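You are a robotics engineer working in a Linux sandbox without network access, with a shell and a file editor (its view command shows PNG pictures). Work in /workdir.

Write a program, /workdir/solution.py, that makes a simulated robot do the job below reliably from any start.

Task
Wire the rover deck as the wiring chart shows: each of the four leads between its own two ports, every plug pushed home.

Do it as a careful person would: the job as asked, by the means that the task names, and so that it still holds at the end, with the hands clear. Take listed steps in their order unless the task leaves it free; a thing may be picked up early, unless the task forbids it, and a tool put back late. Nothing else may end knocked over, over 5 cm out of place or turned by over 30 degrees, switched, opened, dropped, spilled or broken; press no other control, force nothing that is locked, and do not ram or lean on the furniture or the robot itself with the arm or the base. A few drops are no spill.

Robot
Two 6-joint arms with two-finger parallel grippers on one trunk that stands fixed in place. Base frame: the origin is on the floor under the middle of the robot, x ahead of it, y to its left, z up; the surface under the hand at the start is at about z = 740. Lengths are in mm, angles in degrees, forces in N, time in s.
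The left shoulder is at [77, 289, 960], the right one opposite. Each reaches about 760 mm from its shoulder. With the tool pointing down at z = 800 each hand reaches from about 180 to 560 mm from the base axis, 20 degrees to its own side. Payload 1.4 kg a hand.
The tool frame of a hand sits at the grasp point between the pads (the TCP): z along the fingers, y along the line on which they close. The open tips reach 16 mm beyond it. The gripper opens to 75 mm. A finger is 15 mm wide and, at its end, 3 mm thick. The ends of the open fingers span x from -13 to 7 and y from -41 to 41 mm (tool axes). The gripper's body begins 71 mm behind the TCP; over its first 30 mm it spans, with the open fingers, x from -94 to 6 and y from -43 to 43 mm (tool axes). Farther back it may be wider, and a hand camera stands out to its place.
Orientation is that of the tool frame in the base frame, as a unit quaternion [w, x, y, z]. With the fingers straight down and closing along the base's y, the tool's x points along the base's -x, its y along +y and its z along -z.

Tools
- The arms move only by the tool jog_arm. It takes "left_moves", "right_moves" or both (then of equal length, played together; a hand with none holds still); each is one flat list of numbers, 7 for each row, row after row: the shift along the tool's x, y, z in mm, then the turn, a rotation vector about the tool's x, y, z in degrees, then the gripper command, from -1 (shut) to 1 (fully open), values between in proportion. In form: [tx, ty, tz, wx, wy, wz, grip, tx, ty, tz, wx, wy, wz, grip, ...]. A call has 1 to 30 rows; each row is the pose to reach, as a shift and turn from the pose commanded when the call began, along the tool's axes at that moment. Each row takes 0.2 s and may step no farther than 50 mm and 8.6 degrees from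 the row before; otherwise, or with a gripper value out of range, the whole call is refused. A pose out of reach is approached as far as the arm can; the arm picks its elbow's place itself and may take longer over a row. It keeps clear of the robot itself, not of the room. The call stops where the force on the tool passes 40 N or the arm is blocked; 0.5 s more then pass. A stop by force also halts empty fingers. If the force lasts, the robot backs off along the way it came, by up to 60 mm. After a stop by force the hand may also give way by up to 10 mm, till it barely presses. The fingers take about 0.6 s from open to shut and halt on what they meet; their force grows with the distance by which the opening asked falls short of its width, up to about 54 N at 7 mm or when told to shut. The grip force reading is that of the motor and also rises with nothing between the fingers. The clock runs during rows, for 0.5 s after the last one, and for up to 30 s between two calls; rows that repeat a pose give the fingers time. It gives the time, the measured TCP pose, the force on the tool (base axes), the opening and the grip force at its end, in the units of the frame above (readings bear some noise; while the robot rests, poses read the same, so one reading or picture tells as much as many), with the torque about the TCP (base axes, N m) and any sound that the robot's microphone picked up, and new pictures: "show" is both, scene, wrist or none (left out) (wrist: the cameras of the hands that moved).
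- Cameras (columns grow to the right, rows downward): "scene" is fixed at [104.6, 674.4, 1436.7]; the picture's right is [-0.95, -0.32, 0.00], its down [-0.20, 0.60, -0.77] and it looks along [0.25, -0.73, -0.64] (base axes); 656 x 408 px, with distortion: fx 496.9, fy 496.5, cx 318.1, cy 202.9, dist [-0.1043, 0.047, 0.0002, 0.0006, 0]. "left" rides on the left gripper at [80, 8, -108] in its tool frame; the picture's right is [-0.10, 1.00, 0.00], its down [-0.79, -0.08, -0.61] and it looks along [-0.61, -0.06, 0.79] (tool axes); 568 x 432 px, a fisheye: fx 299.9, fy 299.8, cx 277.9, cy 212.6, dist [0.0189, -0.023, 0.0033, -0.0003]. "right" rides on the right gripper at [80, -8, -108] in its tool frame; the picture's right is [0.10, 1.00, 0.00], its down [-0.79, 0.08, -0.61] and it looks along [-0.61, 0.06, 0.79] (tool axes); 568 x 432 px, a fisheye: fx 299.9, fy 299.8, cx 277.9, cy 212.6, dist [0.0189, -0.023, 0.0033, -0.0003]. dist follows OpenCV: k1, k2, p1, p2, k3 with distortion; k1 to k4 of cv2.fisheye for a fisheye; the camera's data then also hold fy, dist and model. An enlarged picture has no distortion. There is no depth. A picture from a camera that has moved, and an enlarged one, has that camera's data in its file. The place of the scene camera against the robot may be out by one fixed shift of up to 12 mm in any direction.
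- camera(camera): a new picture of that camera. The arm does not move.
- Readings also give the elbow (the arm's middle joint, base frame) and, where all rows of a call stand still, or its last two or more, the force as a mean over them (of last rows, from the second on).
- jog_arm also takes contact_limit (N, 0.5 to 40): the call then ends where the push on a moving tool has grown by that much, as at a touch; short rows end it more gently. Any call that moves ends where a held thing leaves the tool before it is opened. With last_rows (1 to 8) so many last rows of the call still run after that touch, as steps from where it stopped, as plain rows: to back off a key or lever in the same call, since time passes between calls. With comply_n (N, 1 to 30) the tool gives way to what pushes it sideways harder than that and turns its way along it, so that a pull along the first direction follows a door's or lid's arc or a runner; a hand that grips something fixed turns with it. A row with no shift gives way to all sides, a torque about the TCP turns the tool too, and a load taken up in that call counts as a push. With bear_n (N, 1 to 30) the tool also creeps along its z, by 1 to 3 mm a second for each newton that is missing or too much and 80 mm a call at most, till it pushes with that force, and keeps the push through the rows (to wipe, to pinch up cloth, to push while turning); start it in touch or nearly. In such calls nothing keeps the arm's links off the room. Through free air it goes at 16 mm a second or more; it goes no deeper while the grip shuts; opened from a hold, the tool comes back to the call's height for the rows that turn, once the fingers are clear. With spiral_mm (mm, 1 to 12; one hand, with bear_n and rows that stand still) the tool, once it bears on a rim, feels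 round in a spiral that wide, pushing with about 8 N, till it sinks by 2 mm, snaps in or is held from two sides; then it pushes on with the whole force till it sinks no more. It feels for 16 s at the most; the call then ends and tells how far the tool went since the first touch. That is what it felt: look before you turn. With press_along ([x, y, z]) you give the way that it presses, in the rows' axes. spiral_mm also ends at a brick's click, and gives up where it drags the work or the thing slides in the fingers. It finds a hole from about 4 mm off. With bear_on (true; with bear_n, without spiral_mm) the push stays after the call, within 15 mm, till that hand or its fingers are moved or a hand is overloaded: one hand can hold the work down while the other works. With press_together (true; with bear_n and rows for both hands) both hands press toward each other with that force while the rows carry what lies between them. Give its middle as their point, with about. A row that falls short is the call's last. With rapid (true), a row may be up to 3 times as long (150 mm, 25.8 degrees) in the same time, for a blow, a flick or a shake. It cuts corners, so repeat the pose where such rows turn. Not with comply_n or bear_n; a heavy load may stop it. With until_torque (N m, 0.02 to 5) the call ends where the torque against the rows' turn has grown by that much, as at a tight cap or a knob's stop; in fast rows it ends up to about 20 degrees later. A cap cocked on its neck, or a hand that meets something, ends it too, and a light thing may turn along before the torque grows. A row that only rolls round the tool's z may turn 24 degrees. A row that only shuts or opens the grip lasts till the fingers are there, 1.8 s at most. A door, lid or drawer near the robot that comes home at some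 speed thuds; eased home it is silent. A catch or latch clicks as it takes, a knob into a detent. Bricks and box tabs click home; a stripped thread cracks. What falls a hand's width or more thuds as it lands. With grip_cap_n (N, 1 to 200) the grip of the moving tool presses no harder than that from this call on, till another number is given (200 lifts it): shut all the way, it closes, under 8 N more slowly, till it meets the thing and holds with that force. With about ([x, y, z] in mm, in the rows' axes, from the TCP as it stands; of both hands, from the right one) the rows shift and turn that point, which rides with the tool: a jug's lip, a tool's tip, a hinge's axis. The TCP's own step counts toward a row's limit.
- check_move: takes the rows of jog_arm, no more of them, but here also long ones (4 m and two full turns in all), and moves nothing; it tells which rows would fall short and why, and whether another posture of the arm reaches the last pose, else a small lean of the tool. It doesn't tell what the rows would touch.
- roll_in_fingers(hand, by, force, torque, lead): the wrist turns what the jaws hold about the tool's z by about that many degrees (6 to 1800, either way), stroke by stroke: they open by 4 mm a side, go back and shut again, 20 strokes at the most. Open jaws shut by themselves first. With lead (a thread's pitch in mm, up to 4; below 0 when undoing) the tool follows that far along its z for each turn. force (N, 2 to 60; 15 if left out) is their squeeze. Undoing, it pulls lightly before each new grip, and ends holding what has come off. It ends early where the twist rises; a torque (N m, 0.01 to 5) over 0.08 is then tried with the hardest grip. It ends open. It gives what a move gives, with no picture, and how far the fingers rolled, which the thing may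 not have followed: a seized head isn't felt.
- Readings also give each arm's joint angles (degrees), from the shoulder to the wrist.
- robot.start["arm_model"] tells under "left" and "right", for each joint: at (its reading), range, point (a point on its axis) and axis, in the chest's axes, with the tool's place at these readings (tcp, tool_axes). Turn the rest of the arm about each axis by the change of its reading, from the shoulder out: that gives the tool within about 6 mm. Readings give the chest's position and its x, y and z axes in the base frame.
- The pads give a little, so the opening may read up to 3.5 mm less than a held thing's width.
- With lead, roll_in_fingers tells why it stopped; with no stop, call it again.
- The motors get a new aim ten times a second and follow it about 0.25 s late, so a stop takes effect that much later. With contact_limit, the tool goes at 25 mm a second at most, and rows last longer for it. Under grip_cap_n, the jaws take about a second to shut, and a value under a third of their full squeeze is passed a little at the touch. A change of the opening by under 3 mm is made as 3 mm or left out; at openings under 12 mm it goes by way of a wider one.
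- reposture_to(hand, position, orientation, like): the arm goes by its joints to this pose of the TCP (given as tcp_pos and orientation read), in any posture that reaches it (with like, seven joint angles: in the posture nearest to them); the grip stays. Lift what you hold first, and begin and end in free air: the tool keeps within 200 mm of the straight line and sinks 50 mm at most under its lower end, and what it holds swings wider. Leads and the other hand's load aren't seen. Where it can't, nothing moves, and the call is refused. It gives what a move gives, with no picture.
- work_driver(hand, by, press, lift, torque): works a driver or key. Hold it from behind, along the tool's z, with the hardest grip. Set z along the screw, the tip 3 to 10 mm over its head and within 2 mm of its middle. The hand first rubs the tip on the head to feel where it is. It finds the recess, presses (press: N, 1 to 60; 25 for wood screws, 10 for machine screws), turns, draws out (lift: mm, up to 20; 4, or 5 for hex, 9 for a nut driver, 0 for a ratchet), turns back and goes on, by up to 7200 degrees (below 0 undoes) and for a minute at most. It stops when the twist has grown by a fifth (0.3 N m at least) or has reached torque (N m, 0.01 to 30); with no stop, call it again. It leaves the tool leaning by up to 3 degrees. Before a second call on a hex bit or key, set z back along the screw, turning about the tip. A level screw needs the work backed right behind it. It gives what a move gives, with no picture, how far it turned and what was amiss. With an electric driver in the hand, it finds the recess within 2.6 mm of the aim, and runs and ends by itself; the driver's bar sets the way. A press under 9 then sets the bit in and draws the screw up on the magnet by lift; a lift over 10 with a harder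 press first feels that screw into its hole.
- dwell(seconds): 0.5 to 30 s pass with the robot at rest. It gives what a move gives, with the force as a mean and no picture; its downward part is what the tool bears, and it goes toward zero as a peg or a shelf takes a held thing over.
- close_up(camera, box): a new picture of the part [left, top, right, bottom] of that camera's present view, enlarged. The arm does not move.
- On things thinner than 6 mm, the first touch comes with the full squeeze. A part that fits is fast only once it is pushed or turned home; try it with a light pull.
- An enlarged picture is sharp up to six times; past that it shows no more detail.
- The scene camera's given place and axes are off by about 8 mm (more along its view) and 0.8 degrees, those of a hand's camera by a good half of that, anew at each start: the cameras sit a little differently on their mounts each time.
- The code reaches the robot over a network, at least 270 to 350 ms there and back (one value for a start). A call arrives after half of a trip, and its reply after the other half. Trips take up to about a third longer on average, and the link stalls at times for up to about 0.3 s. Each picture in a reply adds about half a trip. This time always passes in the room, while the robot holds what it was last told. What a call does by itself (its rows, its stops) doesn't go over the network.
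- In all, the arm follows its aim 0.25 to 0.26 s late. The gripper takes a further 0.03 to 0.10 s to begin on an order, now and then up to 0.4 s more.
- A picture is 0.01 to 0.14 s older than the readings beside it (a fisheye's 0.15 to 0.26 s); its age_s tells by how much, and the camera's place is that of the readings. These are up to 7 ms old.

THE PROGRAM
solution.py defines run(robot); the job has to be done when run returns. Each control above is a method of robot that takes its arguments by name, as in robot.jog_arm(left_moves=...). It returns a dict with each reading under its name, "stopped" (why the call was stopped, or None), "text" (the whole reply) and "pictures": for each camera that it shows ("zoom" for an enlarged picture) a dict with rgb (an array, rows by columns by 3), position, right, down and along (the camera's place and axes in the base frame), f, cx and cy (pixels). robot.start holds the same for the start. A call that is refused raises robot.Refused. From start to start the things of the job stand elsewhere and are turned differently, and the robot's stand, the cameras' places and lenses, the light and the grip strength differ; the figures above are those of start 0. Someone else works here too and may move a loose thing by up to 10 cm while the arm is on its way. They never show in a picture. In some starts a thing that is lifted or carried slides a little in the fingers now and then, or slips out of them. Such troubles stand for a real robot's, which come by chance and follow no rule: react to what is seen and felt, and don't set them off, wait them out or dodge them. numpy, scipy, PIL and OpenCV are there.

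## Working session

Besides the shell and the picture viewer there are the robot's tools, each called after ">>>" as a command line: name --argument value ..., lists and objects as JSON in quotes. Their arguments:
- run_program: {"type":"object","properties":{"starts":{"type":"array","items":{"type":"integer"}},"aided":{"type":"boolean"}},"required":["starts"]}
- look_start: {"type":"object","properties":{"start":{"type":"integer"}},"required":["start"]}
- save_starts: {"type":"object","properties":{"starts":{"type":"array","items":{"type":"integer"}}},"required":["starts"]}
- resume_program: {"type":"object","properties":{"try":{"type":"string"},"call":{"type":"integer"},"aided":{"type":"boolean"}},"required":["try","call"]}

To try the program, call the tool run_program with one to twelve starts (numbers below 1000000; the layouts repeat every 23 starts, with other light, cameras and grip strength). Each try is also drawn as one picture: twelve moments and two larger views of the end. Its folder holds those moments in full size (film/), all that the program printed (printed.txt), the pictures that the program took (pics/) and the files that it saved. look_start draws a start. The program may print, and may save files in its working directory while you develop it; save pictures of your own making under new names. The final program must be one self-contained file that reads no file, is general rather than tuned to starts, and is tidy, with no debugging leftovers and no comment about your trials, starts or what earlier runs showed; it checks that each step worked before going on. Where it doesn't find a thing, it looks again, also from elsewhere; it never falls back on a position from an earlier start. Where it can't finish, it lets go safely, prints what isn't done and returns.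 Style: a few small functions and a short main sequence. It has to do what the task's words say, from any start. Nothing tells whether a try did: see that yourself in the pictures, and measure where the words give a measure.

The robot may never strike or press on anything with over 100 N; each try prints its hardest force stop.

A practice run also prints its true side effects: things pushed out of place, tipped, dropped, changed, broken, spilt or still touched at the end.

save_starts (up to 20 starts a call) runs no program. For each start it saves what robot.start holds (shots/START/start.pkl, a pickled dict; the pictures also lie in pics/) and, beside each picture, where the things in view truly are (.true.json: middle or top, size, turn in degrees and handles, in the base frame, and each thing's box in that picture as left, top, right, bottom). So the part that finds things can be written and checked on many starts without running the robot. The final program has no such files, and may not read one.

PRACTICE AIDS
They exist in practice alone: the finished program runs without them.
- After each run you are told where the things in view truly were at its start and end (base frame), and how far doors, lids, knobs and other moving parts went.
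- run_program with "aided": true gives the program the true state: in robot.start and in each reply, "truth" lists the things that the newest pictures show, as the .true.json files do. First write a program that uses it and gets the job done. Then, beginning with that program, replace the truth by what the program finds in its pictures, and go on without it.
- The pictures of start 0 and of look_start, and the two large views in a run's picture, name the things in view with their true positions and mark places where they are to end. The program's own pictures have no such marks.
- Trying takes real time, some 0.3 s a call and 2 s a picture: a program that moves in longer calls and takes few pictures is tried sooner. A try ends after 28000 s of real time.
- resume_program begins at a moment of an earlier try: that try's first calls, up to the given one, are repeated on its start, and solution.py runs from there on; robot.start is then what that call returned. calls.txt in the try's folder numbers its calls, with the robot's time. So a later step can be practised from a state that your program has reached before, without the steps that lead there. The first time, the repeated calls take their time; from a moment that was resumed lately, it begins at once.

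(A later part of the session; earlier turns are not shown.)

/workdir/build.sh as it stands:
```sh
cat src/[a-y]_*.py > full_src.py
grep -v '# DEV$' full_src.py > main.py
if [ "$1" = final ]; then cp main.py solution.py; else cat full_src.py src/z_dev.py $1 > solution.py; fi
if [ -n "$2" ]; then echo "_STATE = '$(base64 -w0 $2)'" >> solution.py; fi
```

>>> resume_program --try "059_start519" --call 508

```text
start 519: the program ran to its end; ended at 1464 s after 193 calls; force stops 0; side effects: none; picture: runs/063_start519/film.png
truly, at the start (base frame, mm): red deck lead middle [356.0, 208.0, 744.0]; red plug middle [286.0, 121.0, 746.0], turned 156.0 degrees; red plug middle [329.0, 100.0, 746.0], turned 154.0 degrees; blue deck lead middle [380.0, 238.0, 746.0]; blue plug middle [414.0, 131.0, 746.0], turned -150.0 degrees; blue plug middle [453.0, 154.0, 746.0], turned -150.0 degrees; green deck lead middle [434.0, -225.0, 743.0]; green plug middle [417.0, -112.0, 746.0], turned -3.0 degrees; green plug middle [463.0, -114.0, 746.0], turned -3.0 degrees; yellow deck lead middle [339.0, -211.0, 743.0]; yellow plug middle [264.0, -113.0, 747.0], turned 27.0 degrees; yellow plug middle [305.0, -93.0, 747.0], turned 27.0 degrees
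truly, at the end (base frame, mm): red deck lead middle [418.0, 246.0, 760.0]; red plug middle [466.0, 150.0, 776.0], turned -91.0 degrees; red plug middle [466.0, 312.0, 776.0], turned -89.0 degrees; blue deck lead middle [419.0, 199.0, 768.0]; blue plug middle [465.0, 224.0, 776.0], turned -88.0 degrees; blue plug middle [466.0, 70.0, 776.0], turned -90.0 degrees; green deck lead middle [363.0, -44.0, 759.0]; green plug middle [468.0, 30.0, 776.0], turned -90.0 degrees; green plug middle [468.0, -122.0, 776.0], turned -91.0 degrees; yellow deck lead middle [358.0, -109.0, 758.0]; yellow plug middle [468.0, -10.0, 776.0], turned -90.0 degrees; yellow plug middle [468.0, -210.0, 776.0], turned -91.0 degrees; gps receiver middle [410.0, 570.0, 748.0], turned -90.0 degrees; teal mailer right inner wall middle [373.0, 667.0, 741.0], turned to 0.0 degrees (shut 90.0, open 0.0); teal mailer right wall top middle [373.0, 699.0, 741.0], turned to 0.0 degrees (shut 90.0, open 0.0); teal mailer right front ear middle [291.0, 741.0, 741.0], turned to -0.0 degrees (shut 90.0, open 0.0)
truly, parts that move: teal mailer right inner wall turns from 90 (shut) to 0 (open) degrees: 0 at the start, 0 to 0 on the way, 0 at the end; teal mailer right lid wing turns from 90 (shut) to 0 (open) degrees: 0 at the start, 0 to 0 on the way, 0 at the end; teal mailer right back ear turns from 90 (shut) to 0 (open) degrees: 0 at the start, 0 to 0 on the way, 0 at the end; teal mailer right wall top turns from 90 (shut) to 0 (open) degrees: 0 at the start, 0 to 0 on the way, 0 at the end; teal mailer right outer wall turns from 90 (shut) to 0 (open) degrees: -0 at the start, -0 to -0 on the way, -0 at the end; teal mailer right front ear turns from 90 (shut) to 0 (open) degrees: -0 at the start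, -0 to -0 on the way, -0 at the end
```

```bash
cd /workdir && grep -v " reg \|CHECKPOINT\|held\|candidate\| pick \|fall short" runs/063_start519/log.txt | cut -c1-170 | sed -n 9,60p; sh build.sh final && cp solution.py final_064.py && md5sum solution.py && python3 -c "import solution" && python3 -m pyflakes solution.py 2>&1 | head; grep -n "log(\|DEV\|open(\|truth" solution.py; awk '{ if (length>120) print FNR": "length }' solution.py; wc -l solution.py; sed -n '/fetching a plug by its cord/,/handling a plug/p' solution.py
```

```text
54 WIRED ['BATTERY: 12 V OUT', 'COMPUTER: 12 V IN', 'CAMERA: DATA', 'COMPUTER: SERIAL', 'DRIVER: SERIAL', 'COMPUTER: NET A', 'SCANNER: NET']
64 TROUBLE (skip) no hand gets at the blue plug
67 TUG blue [-11.29 120.96   5.85   0.92   0.11 -81.2 ] 100 26
70 TUG blue [-15.58 148.63   6.15   0.12  -0.96  98.8 ] 100 0
73 TUG blue [-11.29 120.96   5.85   0.92   0.11 -81.2 ] 180 42
75 PULL left 0 0 [array([-67.63, 311.73,   2.5 ,  63.8 ]), array([-88.  , 305.48,   7.5 ,  63.8 ])]
78 down [ 0.16 -0.92  2.97] [-0.1  0.4  6.7]
80 width 1.9
81 pulled [ 6.83  3.05 -1.07] [ 2.7  0.6 -0.8] 1.9
86 inspect CAMERA: DATA 0.74 [-0.16  0.25  0.    1.69  1.94 -1.45]
88 inspect COMPUTER: USB B 0.00 [0. 0. 0. 0. 0. 0.]
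96 TROUBLE (skip) no hand gets at the blue plug
99 TUG blue [-12.73 136.55   5.72   0.8    0.95 -84.02] 100 27
101 PULL left 0 180 [array([-30.06, 306.26,   2.5 , -84.03]), array([-106.15,  378.68,    7.5 ,  -84.03])]
104 down [-0.06 -0.92  2.24] [-2.2  1.   7.3]
106 width 1.9
107 pulled [  8.05 -31.41   3.31] [ 5.9 -4.6 -0.2] 1.9
112 inspect CAMERA: DATA 1.00 [-0.77  0.36  0.    0.74  1.93 -4.03]
114 inspect COMPUTER: USB B 0.00 [0. 0. 0. 0. 0. 0.]
122 cover 184 0 39.96666666666667
122 JOB blue over [-14.66 194.26  -0.71 -59.72] left 30 28 [  7.58 145.08  25.58] [-101.    164.28    0.    -50.  ]
127 down [ 2.28 -1.75  3.32] [-1.5 -2.   3. ]
128 width 16.1
134 inspect CAMERA: DATA 0.99 [-0.57 -0.25  0.   -0.56  3.27  1.52]
136 inspect COMPUTER: USB B 0.00 [0. 0. 0. 0. 0. 0.]
144 cover 4 0 0.0
144 JOB blue COMPUTER: USB B [-119.72  153.74    5.9   -88.47] left 21 35 [  0. 147.   0.] None
150 down [0.16 0.4  0.28] [-0.5 -0.4  0.4]
151 width 16.3
151 lift 3 [0. 0. 0.]
159 at [-18.27   0.62   0.91   0.31  -0.28  -0.81] model [-17.15   1.67   0.64]
162 push 
163 at [-5.05 -0.32  0.64  0.58  0.69 -1.18] model [-3.68  1.39  0.29]
164 push 
165 at [-2.81 -0.53  0.58  0.21 -0.35 -0.04] model [-1.46  0.93  0.1 ]
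166 REPLY stopped in row 7 (left hand): the arm was blocked; the commanded pose is now the measured one ['heard: snap']
166 push snap
167 push snap
172 inspect COMPUTER: USB B 0.99 [ 0.37 -0.12  0.    1.17  1.59 -0.01]
176 inspect SCANNER: NET 1.00 [-0.19  0.27  0.    1.89  5.26 -0.47]
178 inspect DRIVER: SERIAL 0.98 [-0.02  0.11  0.    0.89  3.34 -0.26]
180 inspect COMPUTER: NET A 1.00 [ 0.11 -0.08  0.   -0.56  0.22 -0.1 ]
182 inspect COMPUTER: SERIAL 1.00 [ 0.12 -0.12  0.    0.88  0.61  0.35]
185 inspect COMPUTER: USB B 0.99 [ 0.33 -0.15  0.    0.7   1.59  0.01]
187 inspect COMPUTER: 12 V IN 0.98 [ 0.11  0.06  0.    0.79  3.21 -0.69]
189 inspect CAMERA: DATA 1.00 [-0.74 -0.3   0.   -0.9   1.92  2.51]
191 inspect BATTERY: 12 V OUT 0.97 [-0.31  0.11  0.   -1.05  2.71  1.01]
193 real time 579.7132065296173 cpu 23.653987672 {'close_up': (57, 81), 'reposture_to': (4, 3), 'check_move': (16, 10), 'camera': (14, 22), 'jog_arm': (102, 441)}
47184dc0e124c5079161ca80714d95f4  solution.py
python3.13: No module named pyflakes
1371 solution.py
# ---------------------------------------------------------------- fetching a plug by its cord

CORD_LENGTH = 350       # of the shortest lead


def follow(view, colour, plug):
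    """Poses along a plug's cord, 5 mm apart and facing the plug, as if all of it lay on the table."""
    eye, tail = view.camera[:3, 3], apply(plug, (-BODY - 9, 0, 0))
    path = [pose(tail + (tail - eye) * (tail[2] - CORD / 2) / (eye - tail)[2], (0, 0, heading_of(plug)))]
    strip, lost = grid((-8, 0, 0), (1, 0, 0), (0, 1, 0), 14, 5).reshape(-1, 3), 0
    while lost < 6 and len(path) < 100 and path[-1][0, 3] > EDGE + 5:
        steps = np.array(list(product((-1.5, 0, 1.5) if len(path) > 1 else range(-8, 9, 2), range(-40, 41, 5))))
        ways = [path[-1] @ pose((0, side, 0), (0, 0, turn)) for side, turn in steps]
        shares = coloured(view.colours(np.array([apply(way, strip) for way in ways])), colour, 0.28).mean(1)
        best = np.argmax(shares - np.abs(steps) @ [0.03, 0.005])
        path.append(ways[best] @ pose((-5, 0, 0)))
        lost = 0 if shares[best] > 0.3 else lost + 1
    return path[:len(path) - lost]


def tethered(goal, port, slack):
    """A pose drawn toward the plug in a port till so much slack cord reaches from there."""
    away = (goal[:3, 3] - apply(port_pose(port), (-BODY - 9, 0, 0))) * [1, 1, 0]
    return pose(-away * max(0, 1 - slack / norm(away))) @ goal


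def pulls(view, colour, plug, wired, tried):
    """(cost, poses) of the ways to pull a point of the cord so that the loose plug comes into the open.

    plug is that one or, where it isn't seen, the lead's wired one. What hangs over the edge is hoisted.
    """
    path, unseen = follow(view, colour, plug), plug[2, 3] > PORT_HEIGHT - 5
    hanging = unseen and path[-1][0, 3] < EDGE + 40
    if unseen:
        path = [T @ pose(turn=(0, 0, 180)) for T in path[::-1]][0 if hanging else 7:]
    around, side = grid((0, 0, 0), (1, 0, 0), (0, 1, 0), 36, 34), np.sign(plug[1, 3])
    for i, hold in enumerate(path[3:45], 3):
        if EDGE + 18 < hold[0, 3] < -12:
            crowd = len(other_leads(view, colour, apply(hold, around), np.abs(around[..., 1]) < 6))
            if hanging:
                way = [pose((-80, (hold[1, 3] + plug[1, 3]) / 2, 170), (0, 0, 180)),
                       pose((-110, plug[1, 3] + 110 * side, 8), (0, 0, 180 + 30 * side))]
            else:
                way = [pose(hold[:3, 3] - apply(path[0], (16, 0, -5))) @ hold]
                way[0][:2, 3] = np.clip(way[0][:2, 3], (EDGE + 25, -390), (-110, 390))
                for port in wired.keys() & LEADS[colour]:
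                    way = [tethered(way[0], port, 5 * (len(path) - i) if unseen else CORD_LENGTH - 5 * i)]
            yield 5 * i + crowd + max(0, hold[0, 3] + 85) + 50 * len(tried_on(hold, tried)), [hold, *way]


def ways_to_pull(arms, colour, plug, wired, tried):
    """(arm, hold, poses of the hand) for pulls at a plug's cord, which is looked at from more and more places."""
    turned = plug @ pose((-BODY, 0, 0), (0, 0, 180))        # a half hidden plug may be seen the wrong way round
    looks = [(200, plug)] if plug[2, 3] > PORT_HEIGHT - 5 else product((100, 180), (plug, turned))
    for behind, end in looks:
        view = go_over(arms, np.minimum(apply(end, (-behind, 0, 0))[:2], (0, np.inf)), 130).look()
        ways = [way for _, way in sorted(pulls(view, colour, end, wired, tried), key=lambda pull: pull[0])]
        for way, tilt, arm, turn in product(ways, (0, 15), nearest_first(arms, plug[1, 3]), (0, 180)):
            hands = [T @ hand_pose((0, 0, -CORD / 2), turn, tilt) for T in way]
            if all(is_clear(hand, 24, wired, 3) and in_reach(arm, hand, 30) for hand in hands):
                if all(take_turn(arms, arm).clears_trunk(hand) for hand in hands):
                    yield arm, way[0], hands


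def tug(arms, colour, plug, wired, tried):
    """Draws a plug that no hand gets at into the open, by a free stretch of its cord."""
    arm, hold, hands = first(ways_to_pull(arms, colour, plug, wired, tried), f"no hand gets at the {colour} lead")
    tried.append((hold, None))
    arm.opening = 24
    travel(arm, raised(hands[0], 40), 90)
    try:
        arm.approach(*[raised(hands[0], height) for height in (30, 10, -6)], pace=4)
        arm.grip(0)
        if not 0.5 < arm.width < 12:
            raise Trouble(f"the fingers missed the {colour} cord")
        arm.go(*hands[1:], pace=15)
    finally:
        arm.grip(24)
        arm.go(raised(arm.hand, 50))


# ---------------------------------------------------------------- handling a plug
```

```bash
cd /workdir && md5sum solution.py final_064.py && wc -l solution.py && ls
```

```text
47184dc0e124c5079161ca80714d95f4  solution.py
47184dc0e124c5079161ca80714d95f4  final_064.py
1371 solution.py
S.npy
__pycache__
build.sh
cal0.py
cal1.py
cal2.py
cal3.py
cal4.py
cat.py
cm.py
dev.py
dv.py
e1.py
e2.py
e3.py
e4.py
e5.py
e6.py
e7.py
e8.py
e9.py
ent.py
f_tug_tether.txt
final_042.py
final_054.py
final_064.py
font.py
full.py
full_src.py
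fv.py
jb.py
lg.sh
lib.py
main.py
mont.py
old_src_025
old_src_027
old_src_030
old_src_034
old_src_038
old_src_040
old_src_041
old_src_053
pics
pose0.pkl
probe.txt
pv.py
res.py
rs519.py
runs
shots
solution.py
src
src_054
start0
sub.py
t1.py
t10.py
t11.py
t12.py
t13.py
t14.py
t15.py
t2.py
t20.py
t21.py
t22.py
t23.py
t24.py
t25.py
t26.py
t27.py
t28.py
t29.py
t3.py
t30.py
t31.py
t32.py
t33.py
t34.py
t35.py
t4.py
t40.py
t41.py
t42.py
t5.py
t6.py
t7.py
t8.py
t9.py
tg.py
tr.py
tugs.py
v
x1.py
```

```bash
cd /workdir && sed -n 1,420p solution.py
```

```text
"""Wires the rover deck: four leads, eight plugs.

All places are in the deck's frame (mm, degrees): x into the port face, y to the left along it,
z up from the table. Each arm learns its own errors against that frame by reading the port labels.
A plug's frame sits in the front of its body, x along the nose: pushed home, it is its port's frame.
"""
import re
from contextlib import contextmanager, suppress
from functools import lru_cache
from itertools import islice, product

import cv2
import numpy as np
from numpy.linalg import inv, norm
from scipy.optimize import least_squares
from scipy.spatial.transform import Rotation


class Trouble(Exception):
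    """A step did not work."""


def first(options, reason):
    """The first of the options; trouble if there is none."""
    for option in options:
        return option
    raise Trouble(reason)


# ---------------------------------------------------------------- poses and pictures

def pose(shift=(0, 0, 0), turn=(0, 0, 0)):
    T = np.eye(4)
    T[:3, :3] = cv2.Rodrigues(np.radians(np.array(turn, float)))[0]
    T[:3, 3] = shift
    return T


def frame(origin, axes):
    T = pose(origin)
    T[:3, :3] = Rotation.from_matrix(np.transpose(axes)).as_matrix()
    return T


def parts(T):
    """Shift and rotation vector of a pose, as six numbers."""
    return np.r_[T[:3, 3], Rotation.from_matrix(T[:3, :3]).as_rotvec(degrees=True)]


def gap(A, B):
    """Shift and turn from pose A to pose B, in the outer axes."""
    return np.r_[B[:3, 3] - A[:3, 3], parts(B @ inv(A))[3:]]


def nudged(T, step):
    """Pose T shifted, and turned about its own origin, in the outer axes."""
    moved = pose(turn=step[3:]) @ T
    moved[:3, 3] = T[:3, 3] + step[:3]
    return moved


def apply(T, points):
    return np.asarray(points, float) @ T[:3, :3].T + T[:3, 3]


def hand_pose(place, heading, tilt):
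    """Fingers pointing down, tilted forward by tilt toward the heading."""
    return pose(place, (0, 0, heading)) @ pose(turn=(0, 180 - tilt, 0))


class View:
    """A picture with its lens; camera is where it was taken from, as well as is known."""

    def __init__(self, picture):
        self.rgb = np.asarray(picture["rgb"], np.float32)
        self.camera = frame(picture["position"], [picture[k] for k in ("right", "down", "along")])
        self.f = np.array([picture["f"], picture.get("fy", picture["f"])])
        self.centre = np.array([picture["cx"], picture["cy"]])
        self.fisheye = picture["dist"] if picture.get("model") == "fisheye" else None

    def project(self, points, camera=None):
        p = apply(inv(self.camera if camera is None else camera), points)
        if self.fisheye is None:
            return p[..., :2] / np.maximum(p[..., 2:], 1) * self.f + self.centre
        off = norm(p[..., :2], axis=-1, keepdims=True) + 1e-9
        angle = np.minimum(np.arctan2(off, p[..., 2:]), 1.5)
        bent = angle * np.polyval([*self.fisheye[::-1], 1], angle ** 2)
        return p[..., :2] / off * bent * self.f + self.centre

    def shows(self, point, margin=10):
        pixel = self.project(point)
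        return (pixel > margin).all() and (pixel < np.array(self.rgb.shape[1::-1]) - margin).all()

    def colours(self, points):
        """The colours seen toward a grid of points."""
        return self.sample(self.project(points))

    def sample(self, pixels):
        return cv2.remap(self.rgb, pixels.astype(np.float32), None, cv2.INTER_LINEAR, borderValue=(150,) * 3)


def balanced(rgb, cast):
    """A picture without its camera's colour cast. An overexposed channel counts as its pixel's brightest."""
    even = rgb / cast
    return np.where(rgb > 240, even.max(2, keepdims=True), even)


def grid(origin, across, down, width, height):
    """Points of a flat picture, width by height, about its middle."""
    u, v = np.meshgrid(np.arange(width) - (width - 1) / 2, np.arange(height) - (height - 1) / 2)
    return np.asarray(origin) + u[..., None] * np.asarray(across) + v[..., None] * np.asarray(down)


def peak(scores):
    """Best score of a template match, and its offset from the middle."""
    _, best, _, (x, y) = cv2.minMaxLoc(scores)
    if not (0 < x < scores.shape[1] - 1 and 0 < y < scores.shape[0] - 1):
        return 0, np.zeros(2)
    fine = [(a - c) / (2 * (a - 2 * b + c) - 1e-9) for a, b, c in (scores[y, x - 1:x + 2], scores[y - 1:y + 2, x])]
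    return best, np.array([x, y]) + fine - (np.array(scores.shape[::-1]) - 1) / 2


# ---------------------------------------------------------------- the deck

TABLE = 740
PORT_HEIGHT = 36
LABEL_HEIGHT = PORT_HEIGHT + 14.7
ROUND, USB, JACK, NET = (6.6, 0), (13.4, 5.8), (4.4, 0), (13, 9)
# name: (y, rim of the hole, size of the label's letters, light letters on dark)
PORTS = {
    "BATTERY: 12 V OUT": (262.5, ROUND, 4.54, False),
    "CAMERA: DATA": (175.1, USB, 5.9, False),
    "COMPUTER: 12 V IN": (100, ROUND, 5.72, False),
    "COMPUTER: USB A": (60, USB, 5.72, False),
    "COMPUTER: USB B": (20, USB, 5.72, False),
    "COMPUTER: SERIAL": (-20, JACK, 5.5, False),
    "COMPUTER: NET A": (-60, NET, 5.88, False),
    "COMPUTER: NET B": (-100, NET, 5.88, False),
    "DRIVER: SERIAL": (-171.8, JACK, 5.5, True),
    "SCANNER: NET": (-259.4, NET, 5.9, True),
}
# letter: (width, its strokes as x y x y ...), capitals being 69 high
FONT = {
    " ": (28, ""),
    "1": (56, "12 52 29 65 30 69 30 5|11 5 48 5"),
    "2": (56, "11 52 16 61 28 64 40 61 44 50 39 39 14 17 10 5 47 5"),
    "A": (72, "8 -2 36 70 64 -2|18 23 54 23"),
    "B": (72, "42 36 53 41 56 50 54 59 44 64 14 64 14 5 44 5 56 10 60 20 56 31 42 36 14 36"),
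    "D": (72, "14 64 38 64 53 57 61 43 61 26 53 12 38 5 14 5 14 64"),
    "E": (67, "56 64 14 64 14 5 58 5|14 35 53 35"),
    "I": (28, "14 0 14 69"),
    "L": (61, "14 69 14 5 53 5"),
    "N": (72, "13 0 13 69 59 0 59 69"),
    "O": (78, "39 64 55 59 65 46 65 23 55 9 39 4 23 9 12 23 12 46 23 59 39 64"),
    "R": (72, "14 0 14 64 44 64 55 58 59 48 55 37 44 32 14 32|43 32 63 -2"),
    "S": (67, "53 54 48 62 33 65 18 61 13 50 19 40 48 31 56 20 50 8 33 4 16 8 10 17"),
    "T": (61, "6 64 55 64|30 64 30 0"),
    "U": (72, "13 69 13 24 18 11 28 5 44 5 54 11 59 24 59 69"),
    "V": (67, "7 71 33 0 59 71"),
}
KERNING = {"AT": -7, "TA": -7, " A": -4}


def port_pose(port):
    return pose((0, PORTS[port][0], PORT_HEIGHT))


@lru_cache(None)
def lettering(text, height):
    """The text drawn height pixels high, and the offsets of its letters from its middle."""
    edges = np.cumsum([0] + [FONT[c][0] + KERNING.get(text[i:i + 2], 0) for i, c in enumerate(text)])
    edges = edges - edges[-1] / 2
    ink = np.zeros((600, 2400), np.uint8)
    for letter, x in zip(text, edges):
        for stroke in filter(None, FONT[letter][1].split("|")):
            line = np.array(stroke.split(), float).reshape(-1, 2)
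            cv2.polylines(ink[161:440], [np.int32((line + [x, -34.5]) * [4, -4] + [1200, 139])], False, 255, 52)
    scale = height / 276
    width, rows = 2 * int(edges[-1] * 4 * scale + height / 4) + 1, 2 * int(0.75 * height) + 1
    ink = cv2.GaussianBlur(ink.astype(np.float32), (0, 0), 0.6 / scale)
    shrink = np.array([[scale, 0, width // 2 - 1200 * scale], [0, scale, rows // 2 - 300 * scale]])
    middles = [(a + b) * 2 * scale for c, a, b in zip(text, edges, edges[1:]) if c != " "]
    return cv2.warpAffine(ink, shrink, (width, rows)), middles


@lru_cache(None)
def face_marks(fine):
    """(point, template, sign) of each label, or if fine of each letter and each rim (sign 0)."""
    marks, scale = [], 6 if fine else 2.5
    for name, (y, (wide, high), size, light) in PORTS.items():
        label, middles = lettering(name.split(": ")[1], size * scale)
        point, sign = np.array([0, y + 0.2, LABEL_HEIGHT]), 1 if light else -1
        if not fine:
            marks.append((point, label, sign))
            continue
        middle = (np.array(label.shape[::-1]) - 1) / 2
        for x in middles:
            letter = cv2.getRectSubPix(label, (31, len(label)), (middle[0] + x, middle[1]))
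            marks.append((point - [0, x / scale, 0], letter, sign))
        width, rows = int((wide + 3) * scale), int(((high or wide) + 3) * scale)
        u, v = np.abs(grid((0, 0), (1, 0), (0, 1), width, rows)).T / scale
        off = np.maximum(u - wide / 2, v - high / 2) if high else np.hypot(u, v) - wide / 2
        marks.append((np.array([0, y, PORT_HEIGHT]), np.exp(-off.T ** 2 / 0.32).astype(np.float32), 0))
    return scale, marks


def match_marks(view, fine, reach):
    """Points of the port face found within reach of where they are expected, and their pixels."""
    scale, marks = face_marks(fine)
    points, pixels = [], []
    for point, template, sign in marks:
        if not view.shows(point):
            continue
        rows, width = np.array(template.shape) + 2 * int(reach * scale)
        grey = view.colours(grid(point, (0, -1 / scale, 0), (0, 0, -1 / scale), width, rows)).mean(2)
        grey = sign * grey if sign else np.hypot(cv2.Sobel(grey, -1, 1, 0), cv2.Sobel(grey, -1, 0, 1))
        score, offset = peak(cv2.matchTemplate(grey, template, cv2.TM_CCOEFF_NORMED))
        if score > (0.78 if fine and sign else 0.6):
            points.append(point)
            pixels.append(view.project(point - np.r_[0, offset / scale]))
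    return np.array(points), np.array(pixels)


def fit_camera(view, points, pixels, slack, noise):
    """Moves view.camera, by about slack, till the points fall on their pixels. Gives the inliers."""
    pivot = pose(points.mean(0))

    def moved(x):
        return pivot @ pose(x[:3], x[3:]) @ inv(pivot) @ view.camera

    def misses(x):
        return np.r_[(view.project(points, moved(x)) - pixels).ravel() / noise, x / slack]

    x = least_squares(misses, np.zeros(6), loss="soft_l1").x
    x = least_squares(misses, x, loss="cauchy", f_scale=2).x
    view.camera = moved(x)
    return points[norm(view.project(points) - pixels, axis=1) < 3 * noise]


def register(view, doubt, least):
    """Corrects view.camera, thought right to doubt mm, by the port labels, if it finds at least that many marks."""
    before, found = view.camera, []
    slack = np.array([1, 1, 1, 0.2, 0.2, 0.2]) * doubt
    rough = [(False, doubt + 3, 2), (False, 8, 1)] if doubt > 6 else [(False, doubt, 1), (True, 4, 1)]
    for fine, reach, noise in rough + [(True, 2, 0.4), (True, 1, 0.3)]:
        points, pixels = match_marks(view, fine, reach)
        found = fit_camera(view, points, pixels, slack, noise) if len(points) else []
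    if len(found) < least:
        view.camera = before
    return len(found) >= least


# ---------------------------------------------------------------- the arms

JOINTS = [0, 1, 3, 4, 5, 6]
FINGERTIPS = pose((6, 0, 16))                             # the point between their rear corners, from the TCP
FINGER_SPAN = 77                                          # between the middles of the open tips
GRIPPER_GREY = np.float32([1, 1, 0.97])                   # of its body, at the foot of its camera's picture
STIFFNESS = np.radians([80, 80, 80, 10, 10, 10])          # N m per degree that a joint trails its aim
FRICTION = np.array([0.25, 0.6, 0.5, 0.45, 0.35, 0.4])     # degrees that it trails when running free
RUN_UP = np.array([0.7, 0.6, 0.6, 0.9, 0.8, 0.8])
# How far the arm's errors may go: base shift, joint offsets, sag of three joints, hand shift and turn.
ERROR_SIZES = np.r_[60, 60, 10, 15, [2] * 5, [1] * 3, [1] * 3, [0.4] * 3]


class Arm:
    """One arm. Its poses are those of the fingertips, in the deck's frame."""

    stops = 0       # a stop of either arm makes the robot forget the commanded pose of both

    def __init__(self, robot, side):
        self.robot, self.side, self.outward = robot, side, 1 if side == "left" else -1
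        model, chest = robot.start["arm_model"][side], np.array(robot.start["chest position"])
        self.zero, self.limits = np.array(model["at"])[JOINTS], np.array(model["range"])[JOINTS].T
        self.pivots, self.axes = np.array(model["point"])[JOINTS] + chest, np.array(model["axis"])[JOINTS]
        self.home = frame(model["tcp"] + chest, model["tool_axes"])
        self.lens = View(robot.start["pictures"][side])
        grey = self.lens.rgb[-50:, 220:340].mean((0, 1))
        self.cast = grey / grey[1] / GRIPPER_GREY
        self.mount = inv(self.home) @ self.lens.camera
        self.eye = inv(FINGERTIPS) @ self.mount
        self.base, self.errors, self.sightings = pose((0, 0, -TABLE)), np.zeros(len(ERROR_SIZES)), []
        self.q = self.aim = self.zero
        self.rest = self.angles(hand_pose((270, 340 * self.outward, 190), 0, 0))
        self.opening, self.anchored, self.snapped = 75, None, False
        self.read(robot.start)

    def chain(self, q):
        """The TCP in the robot's frame, and each joint's effect on it per degree."""
        T, pivots, axes = np.eye(4), [], []
        for pivot, axis, angle in zip(self.pivots, self.axes, q - self.zero):
            pivots.append(apply(T, pivot))
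            axes.append(T[:3, :3] @ axis)
            turn = pose(turn=axis * angle)
            turn[:3, 3] = pivot - turn[:3, :3] @ pivot
            T = T @ turn
        T = T @ self.home
        return T, np.hstack([np.radians(np.cross(axes, T[:3, 3] - pivots)), axes]).T

    def unchain(self, tcp, q):
        """The joint angles near q for a TCP, or None."""
        weight = np.array([1, 1, 1, 3, 3, 3])
        for _ in range(40):
            T, effect = self.chain(q)
            miss, effect = gap(T, tcp) * weight, effect * weight[:, None]
            if norm(miss) < 0.02:
                return q
            step = np.linalg.solve(effect.T @ effect + 0.02 * np.eye(6), effect.T @ miss)
            q = np.clip(q + step * min(1, 20 / np.abs(step).max()), *self.limits)
        return None

    def flaws(self, q, errors):
        """What the errors add before the joints, to them, and after them."""
        sag = np.r_[0, errors[9:12] * self.chain(q)[1][2, 1:4] / 5, 0, 0]
        return pose(errors[:3]) @ self.base, errors[3:9] + sag, FINGERTIPS @ pose(errors[12:15], errors[15:])

    def place(self, q, errors=None):
        before, offsets, after = self.flaws(q, self.errors if errors is None else errors)
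        return before @ self.chain(q + offsets)[0] @ after

    def angles(self, T, near=None):
        """The joint readings at which the hand truly stands at T, or None."""
        q = self.q if near is None else near
        for _ in range(2):
            before, offsets, after = self.flaws(q, self.errors)
            q = self.unchain(inv(before) @ T @ inv(after), q + offsets)
            if q is None:
                return None
            q = q - offsets
        return q

    @property
    def hand(self):
        return self.place(self.q)

    def learn(self, view):
        """Refits the arm's errors with one more registered view, which counts the most."""
        self.sightings.append((view.q, view.camera @ inv(self.eye)))

        def misses(errors):
            off = [gap(self.place(q, errors), seen) / [0.7, 1, 0.6, 0.15, 0.3, 0.2] for q, seen in self.sightings]
            return np.r_[np.ravel(off), 2 * off[-1], errors / ERROR_SIZES]

        self.errors = least_squares(misses, self.errors, x_scale=ERROR_SIZES, max_nfev=6).x

    def read(self, reply):
        tcp = pose(reply[self.side + "_tcp_pos"])
        tcp[:3, :3] = Rotation.from_quat(np.roll(reply[self.side + "_orientation"], -1)).as_matrix()
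        rough = np.array(reply[self.side + "_joint angles"])[JOINTS]
        exact = self.unchain(tcp, rough)
        self.q = rough if exact is None else exact
        self.width = reply[self.side + "_grip_width"]
        self.force = np.array(reply[self.side + "_contact_force"])

    def ask(self, control, **arguments):
        try:
            return getattr(self.robot, control)(**arguments)
        except self.robot.Refused as refusal:
            self.halt(refusal)

    def halt(self, reason):
        self.aim, Arm.stops = self.q, Arm.stops + 1
        raise Trouble(f"the {self.side} arm halted: {reason}")

    def play(self, goals, rapid=False):
        """Sends joint aims, one a row, or more rows where a step is too long for one."""
        aims = [self.aim]
        for goal in np.clip(goals, self.limits[0] + 1, self.limits[1] - 1):
            step = gap(self.chain(aims[-1])[0], self.chain(goal)[0]) / (3 if rapid else 1)
            aims += list(np.linspace(aims[-1], goal, int(max(norm(step[:3]) / 46, norm(step[3:]) / 8.2)) + 2)[1:])
        for row in range(1, len(aims), 30):
            origin, rows = inv(self.chain(self.aim)[0]), []
            for self.aim in aims[row:row + 30]:
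                rows += [*parts(origin @ self.chain(self.aim)[0]), self.opening / 37.5 - 1]
            reply = self.ask("jog_arm", **{self.side + "_moves": [float(x) for x in rows]}, rapid=rapid)
            self.read(reply)
            for sound in re.findall("snap|pop", reply["text"].partition("heard:")[2].partition("\n")[0]):
                self.snapped = sound == "snap"
            if reply["stopped"] or "out of reach" in reply["text"]:
                self.halt(reply["stopped"] or "a row fell short")

    def anchor(self):
        """In free air: makes the robot's commanded pose the aim again, as rows count from it."""
        if self.anchored != Arm.stops:
            tcp = self.chain(self.aim)[0]
            turn = np.roll(Rotation.from_matrix(tcp[:3, :3]).as_quat(), 1)
            self.read(self.ask("reposture_to", hand=self.side, position=tcp[:3, 3].tolist(),
                               orientation=turn.tolist(), like=np.insert(self.aim, 2, 0).tolist()))
            self.anchored = Arm.stops

    def glide(self, goals, pace=35):
        """Runs the aim through joint angles, pace mm a row at most."""
        aims, last = [], self.aim
        for goal in goals:
            step = gap(self.chain(last)[0], self.chain(goal)[0])
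            rows = int(max(norm(step[:3]) / pace, np.abs(goal - last).max() / 5, norm(step[3:]) / 7)) + 1
            aims += list(np.linspace(last, goal, rows + 1)[1:])
            last = goal
        self.play(aims)

    def go(self, *goals, pace=35):
        """Moves the hand through poses, in straight lines where the joints allow."""
        path, T = [self.q], self.hand
        for goal in goals:
            end = self.reach(goal, path[-1])
            step = gap(T, goal)
            count = int(max(norm(step[:3]) / pace, np.abs(end - path[-1]).max() / 6)) + 1
            for share, q in zip(np.linspace(0, 1, count + 1)[1:], np.linspace(path[-1], end, count + 1)[1:]):
                between = self.place(q)
                between[:3, 3] = T[:3, 3] + share * step[:3]
                straight = self.angles(between, q)
                path.append(q if straight is None else straight)
            T = goal
        self.glide([q + FRICTION * np.clip((q - last) / 0.2, -1, 1) for last, q in zip(path, path[1:])], pace * 1.3)

    def approach(self, start, near, end, pace=8):
        """Moves through three close poses so that each joint ends on a known side of its friction."""
        start, near, end = (self.reach(T) for T in (start, near, end))
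        way = np.where(end > start, 1, -1)
        start = near - way * np.maximum(way * (near - start), RUN_UP)
```

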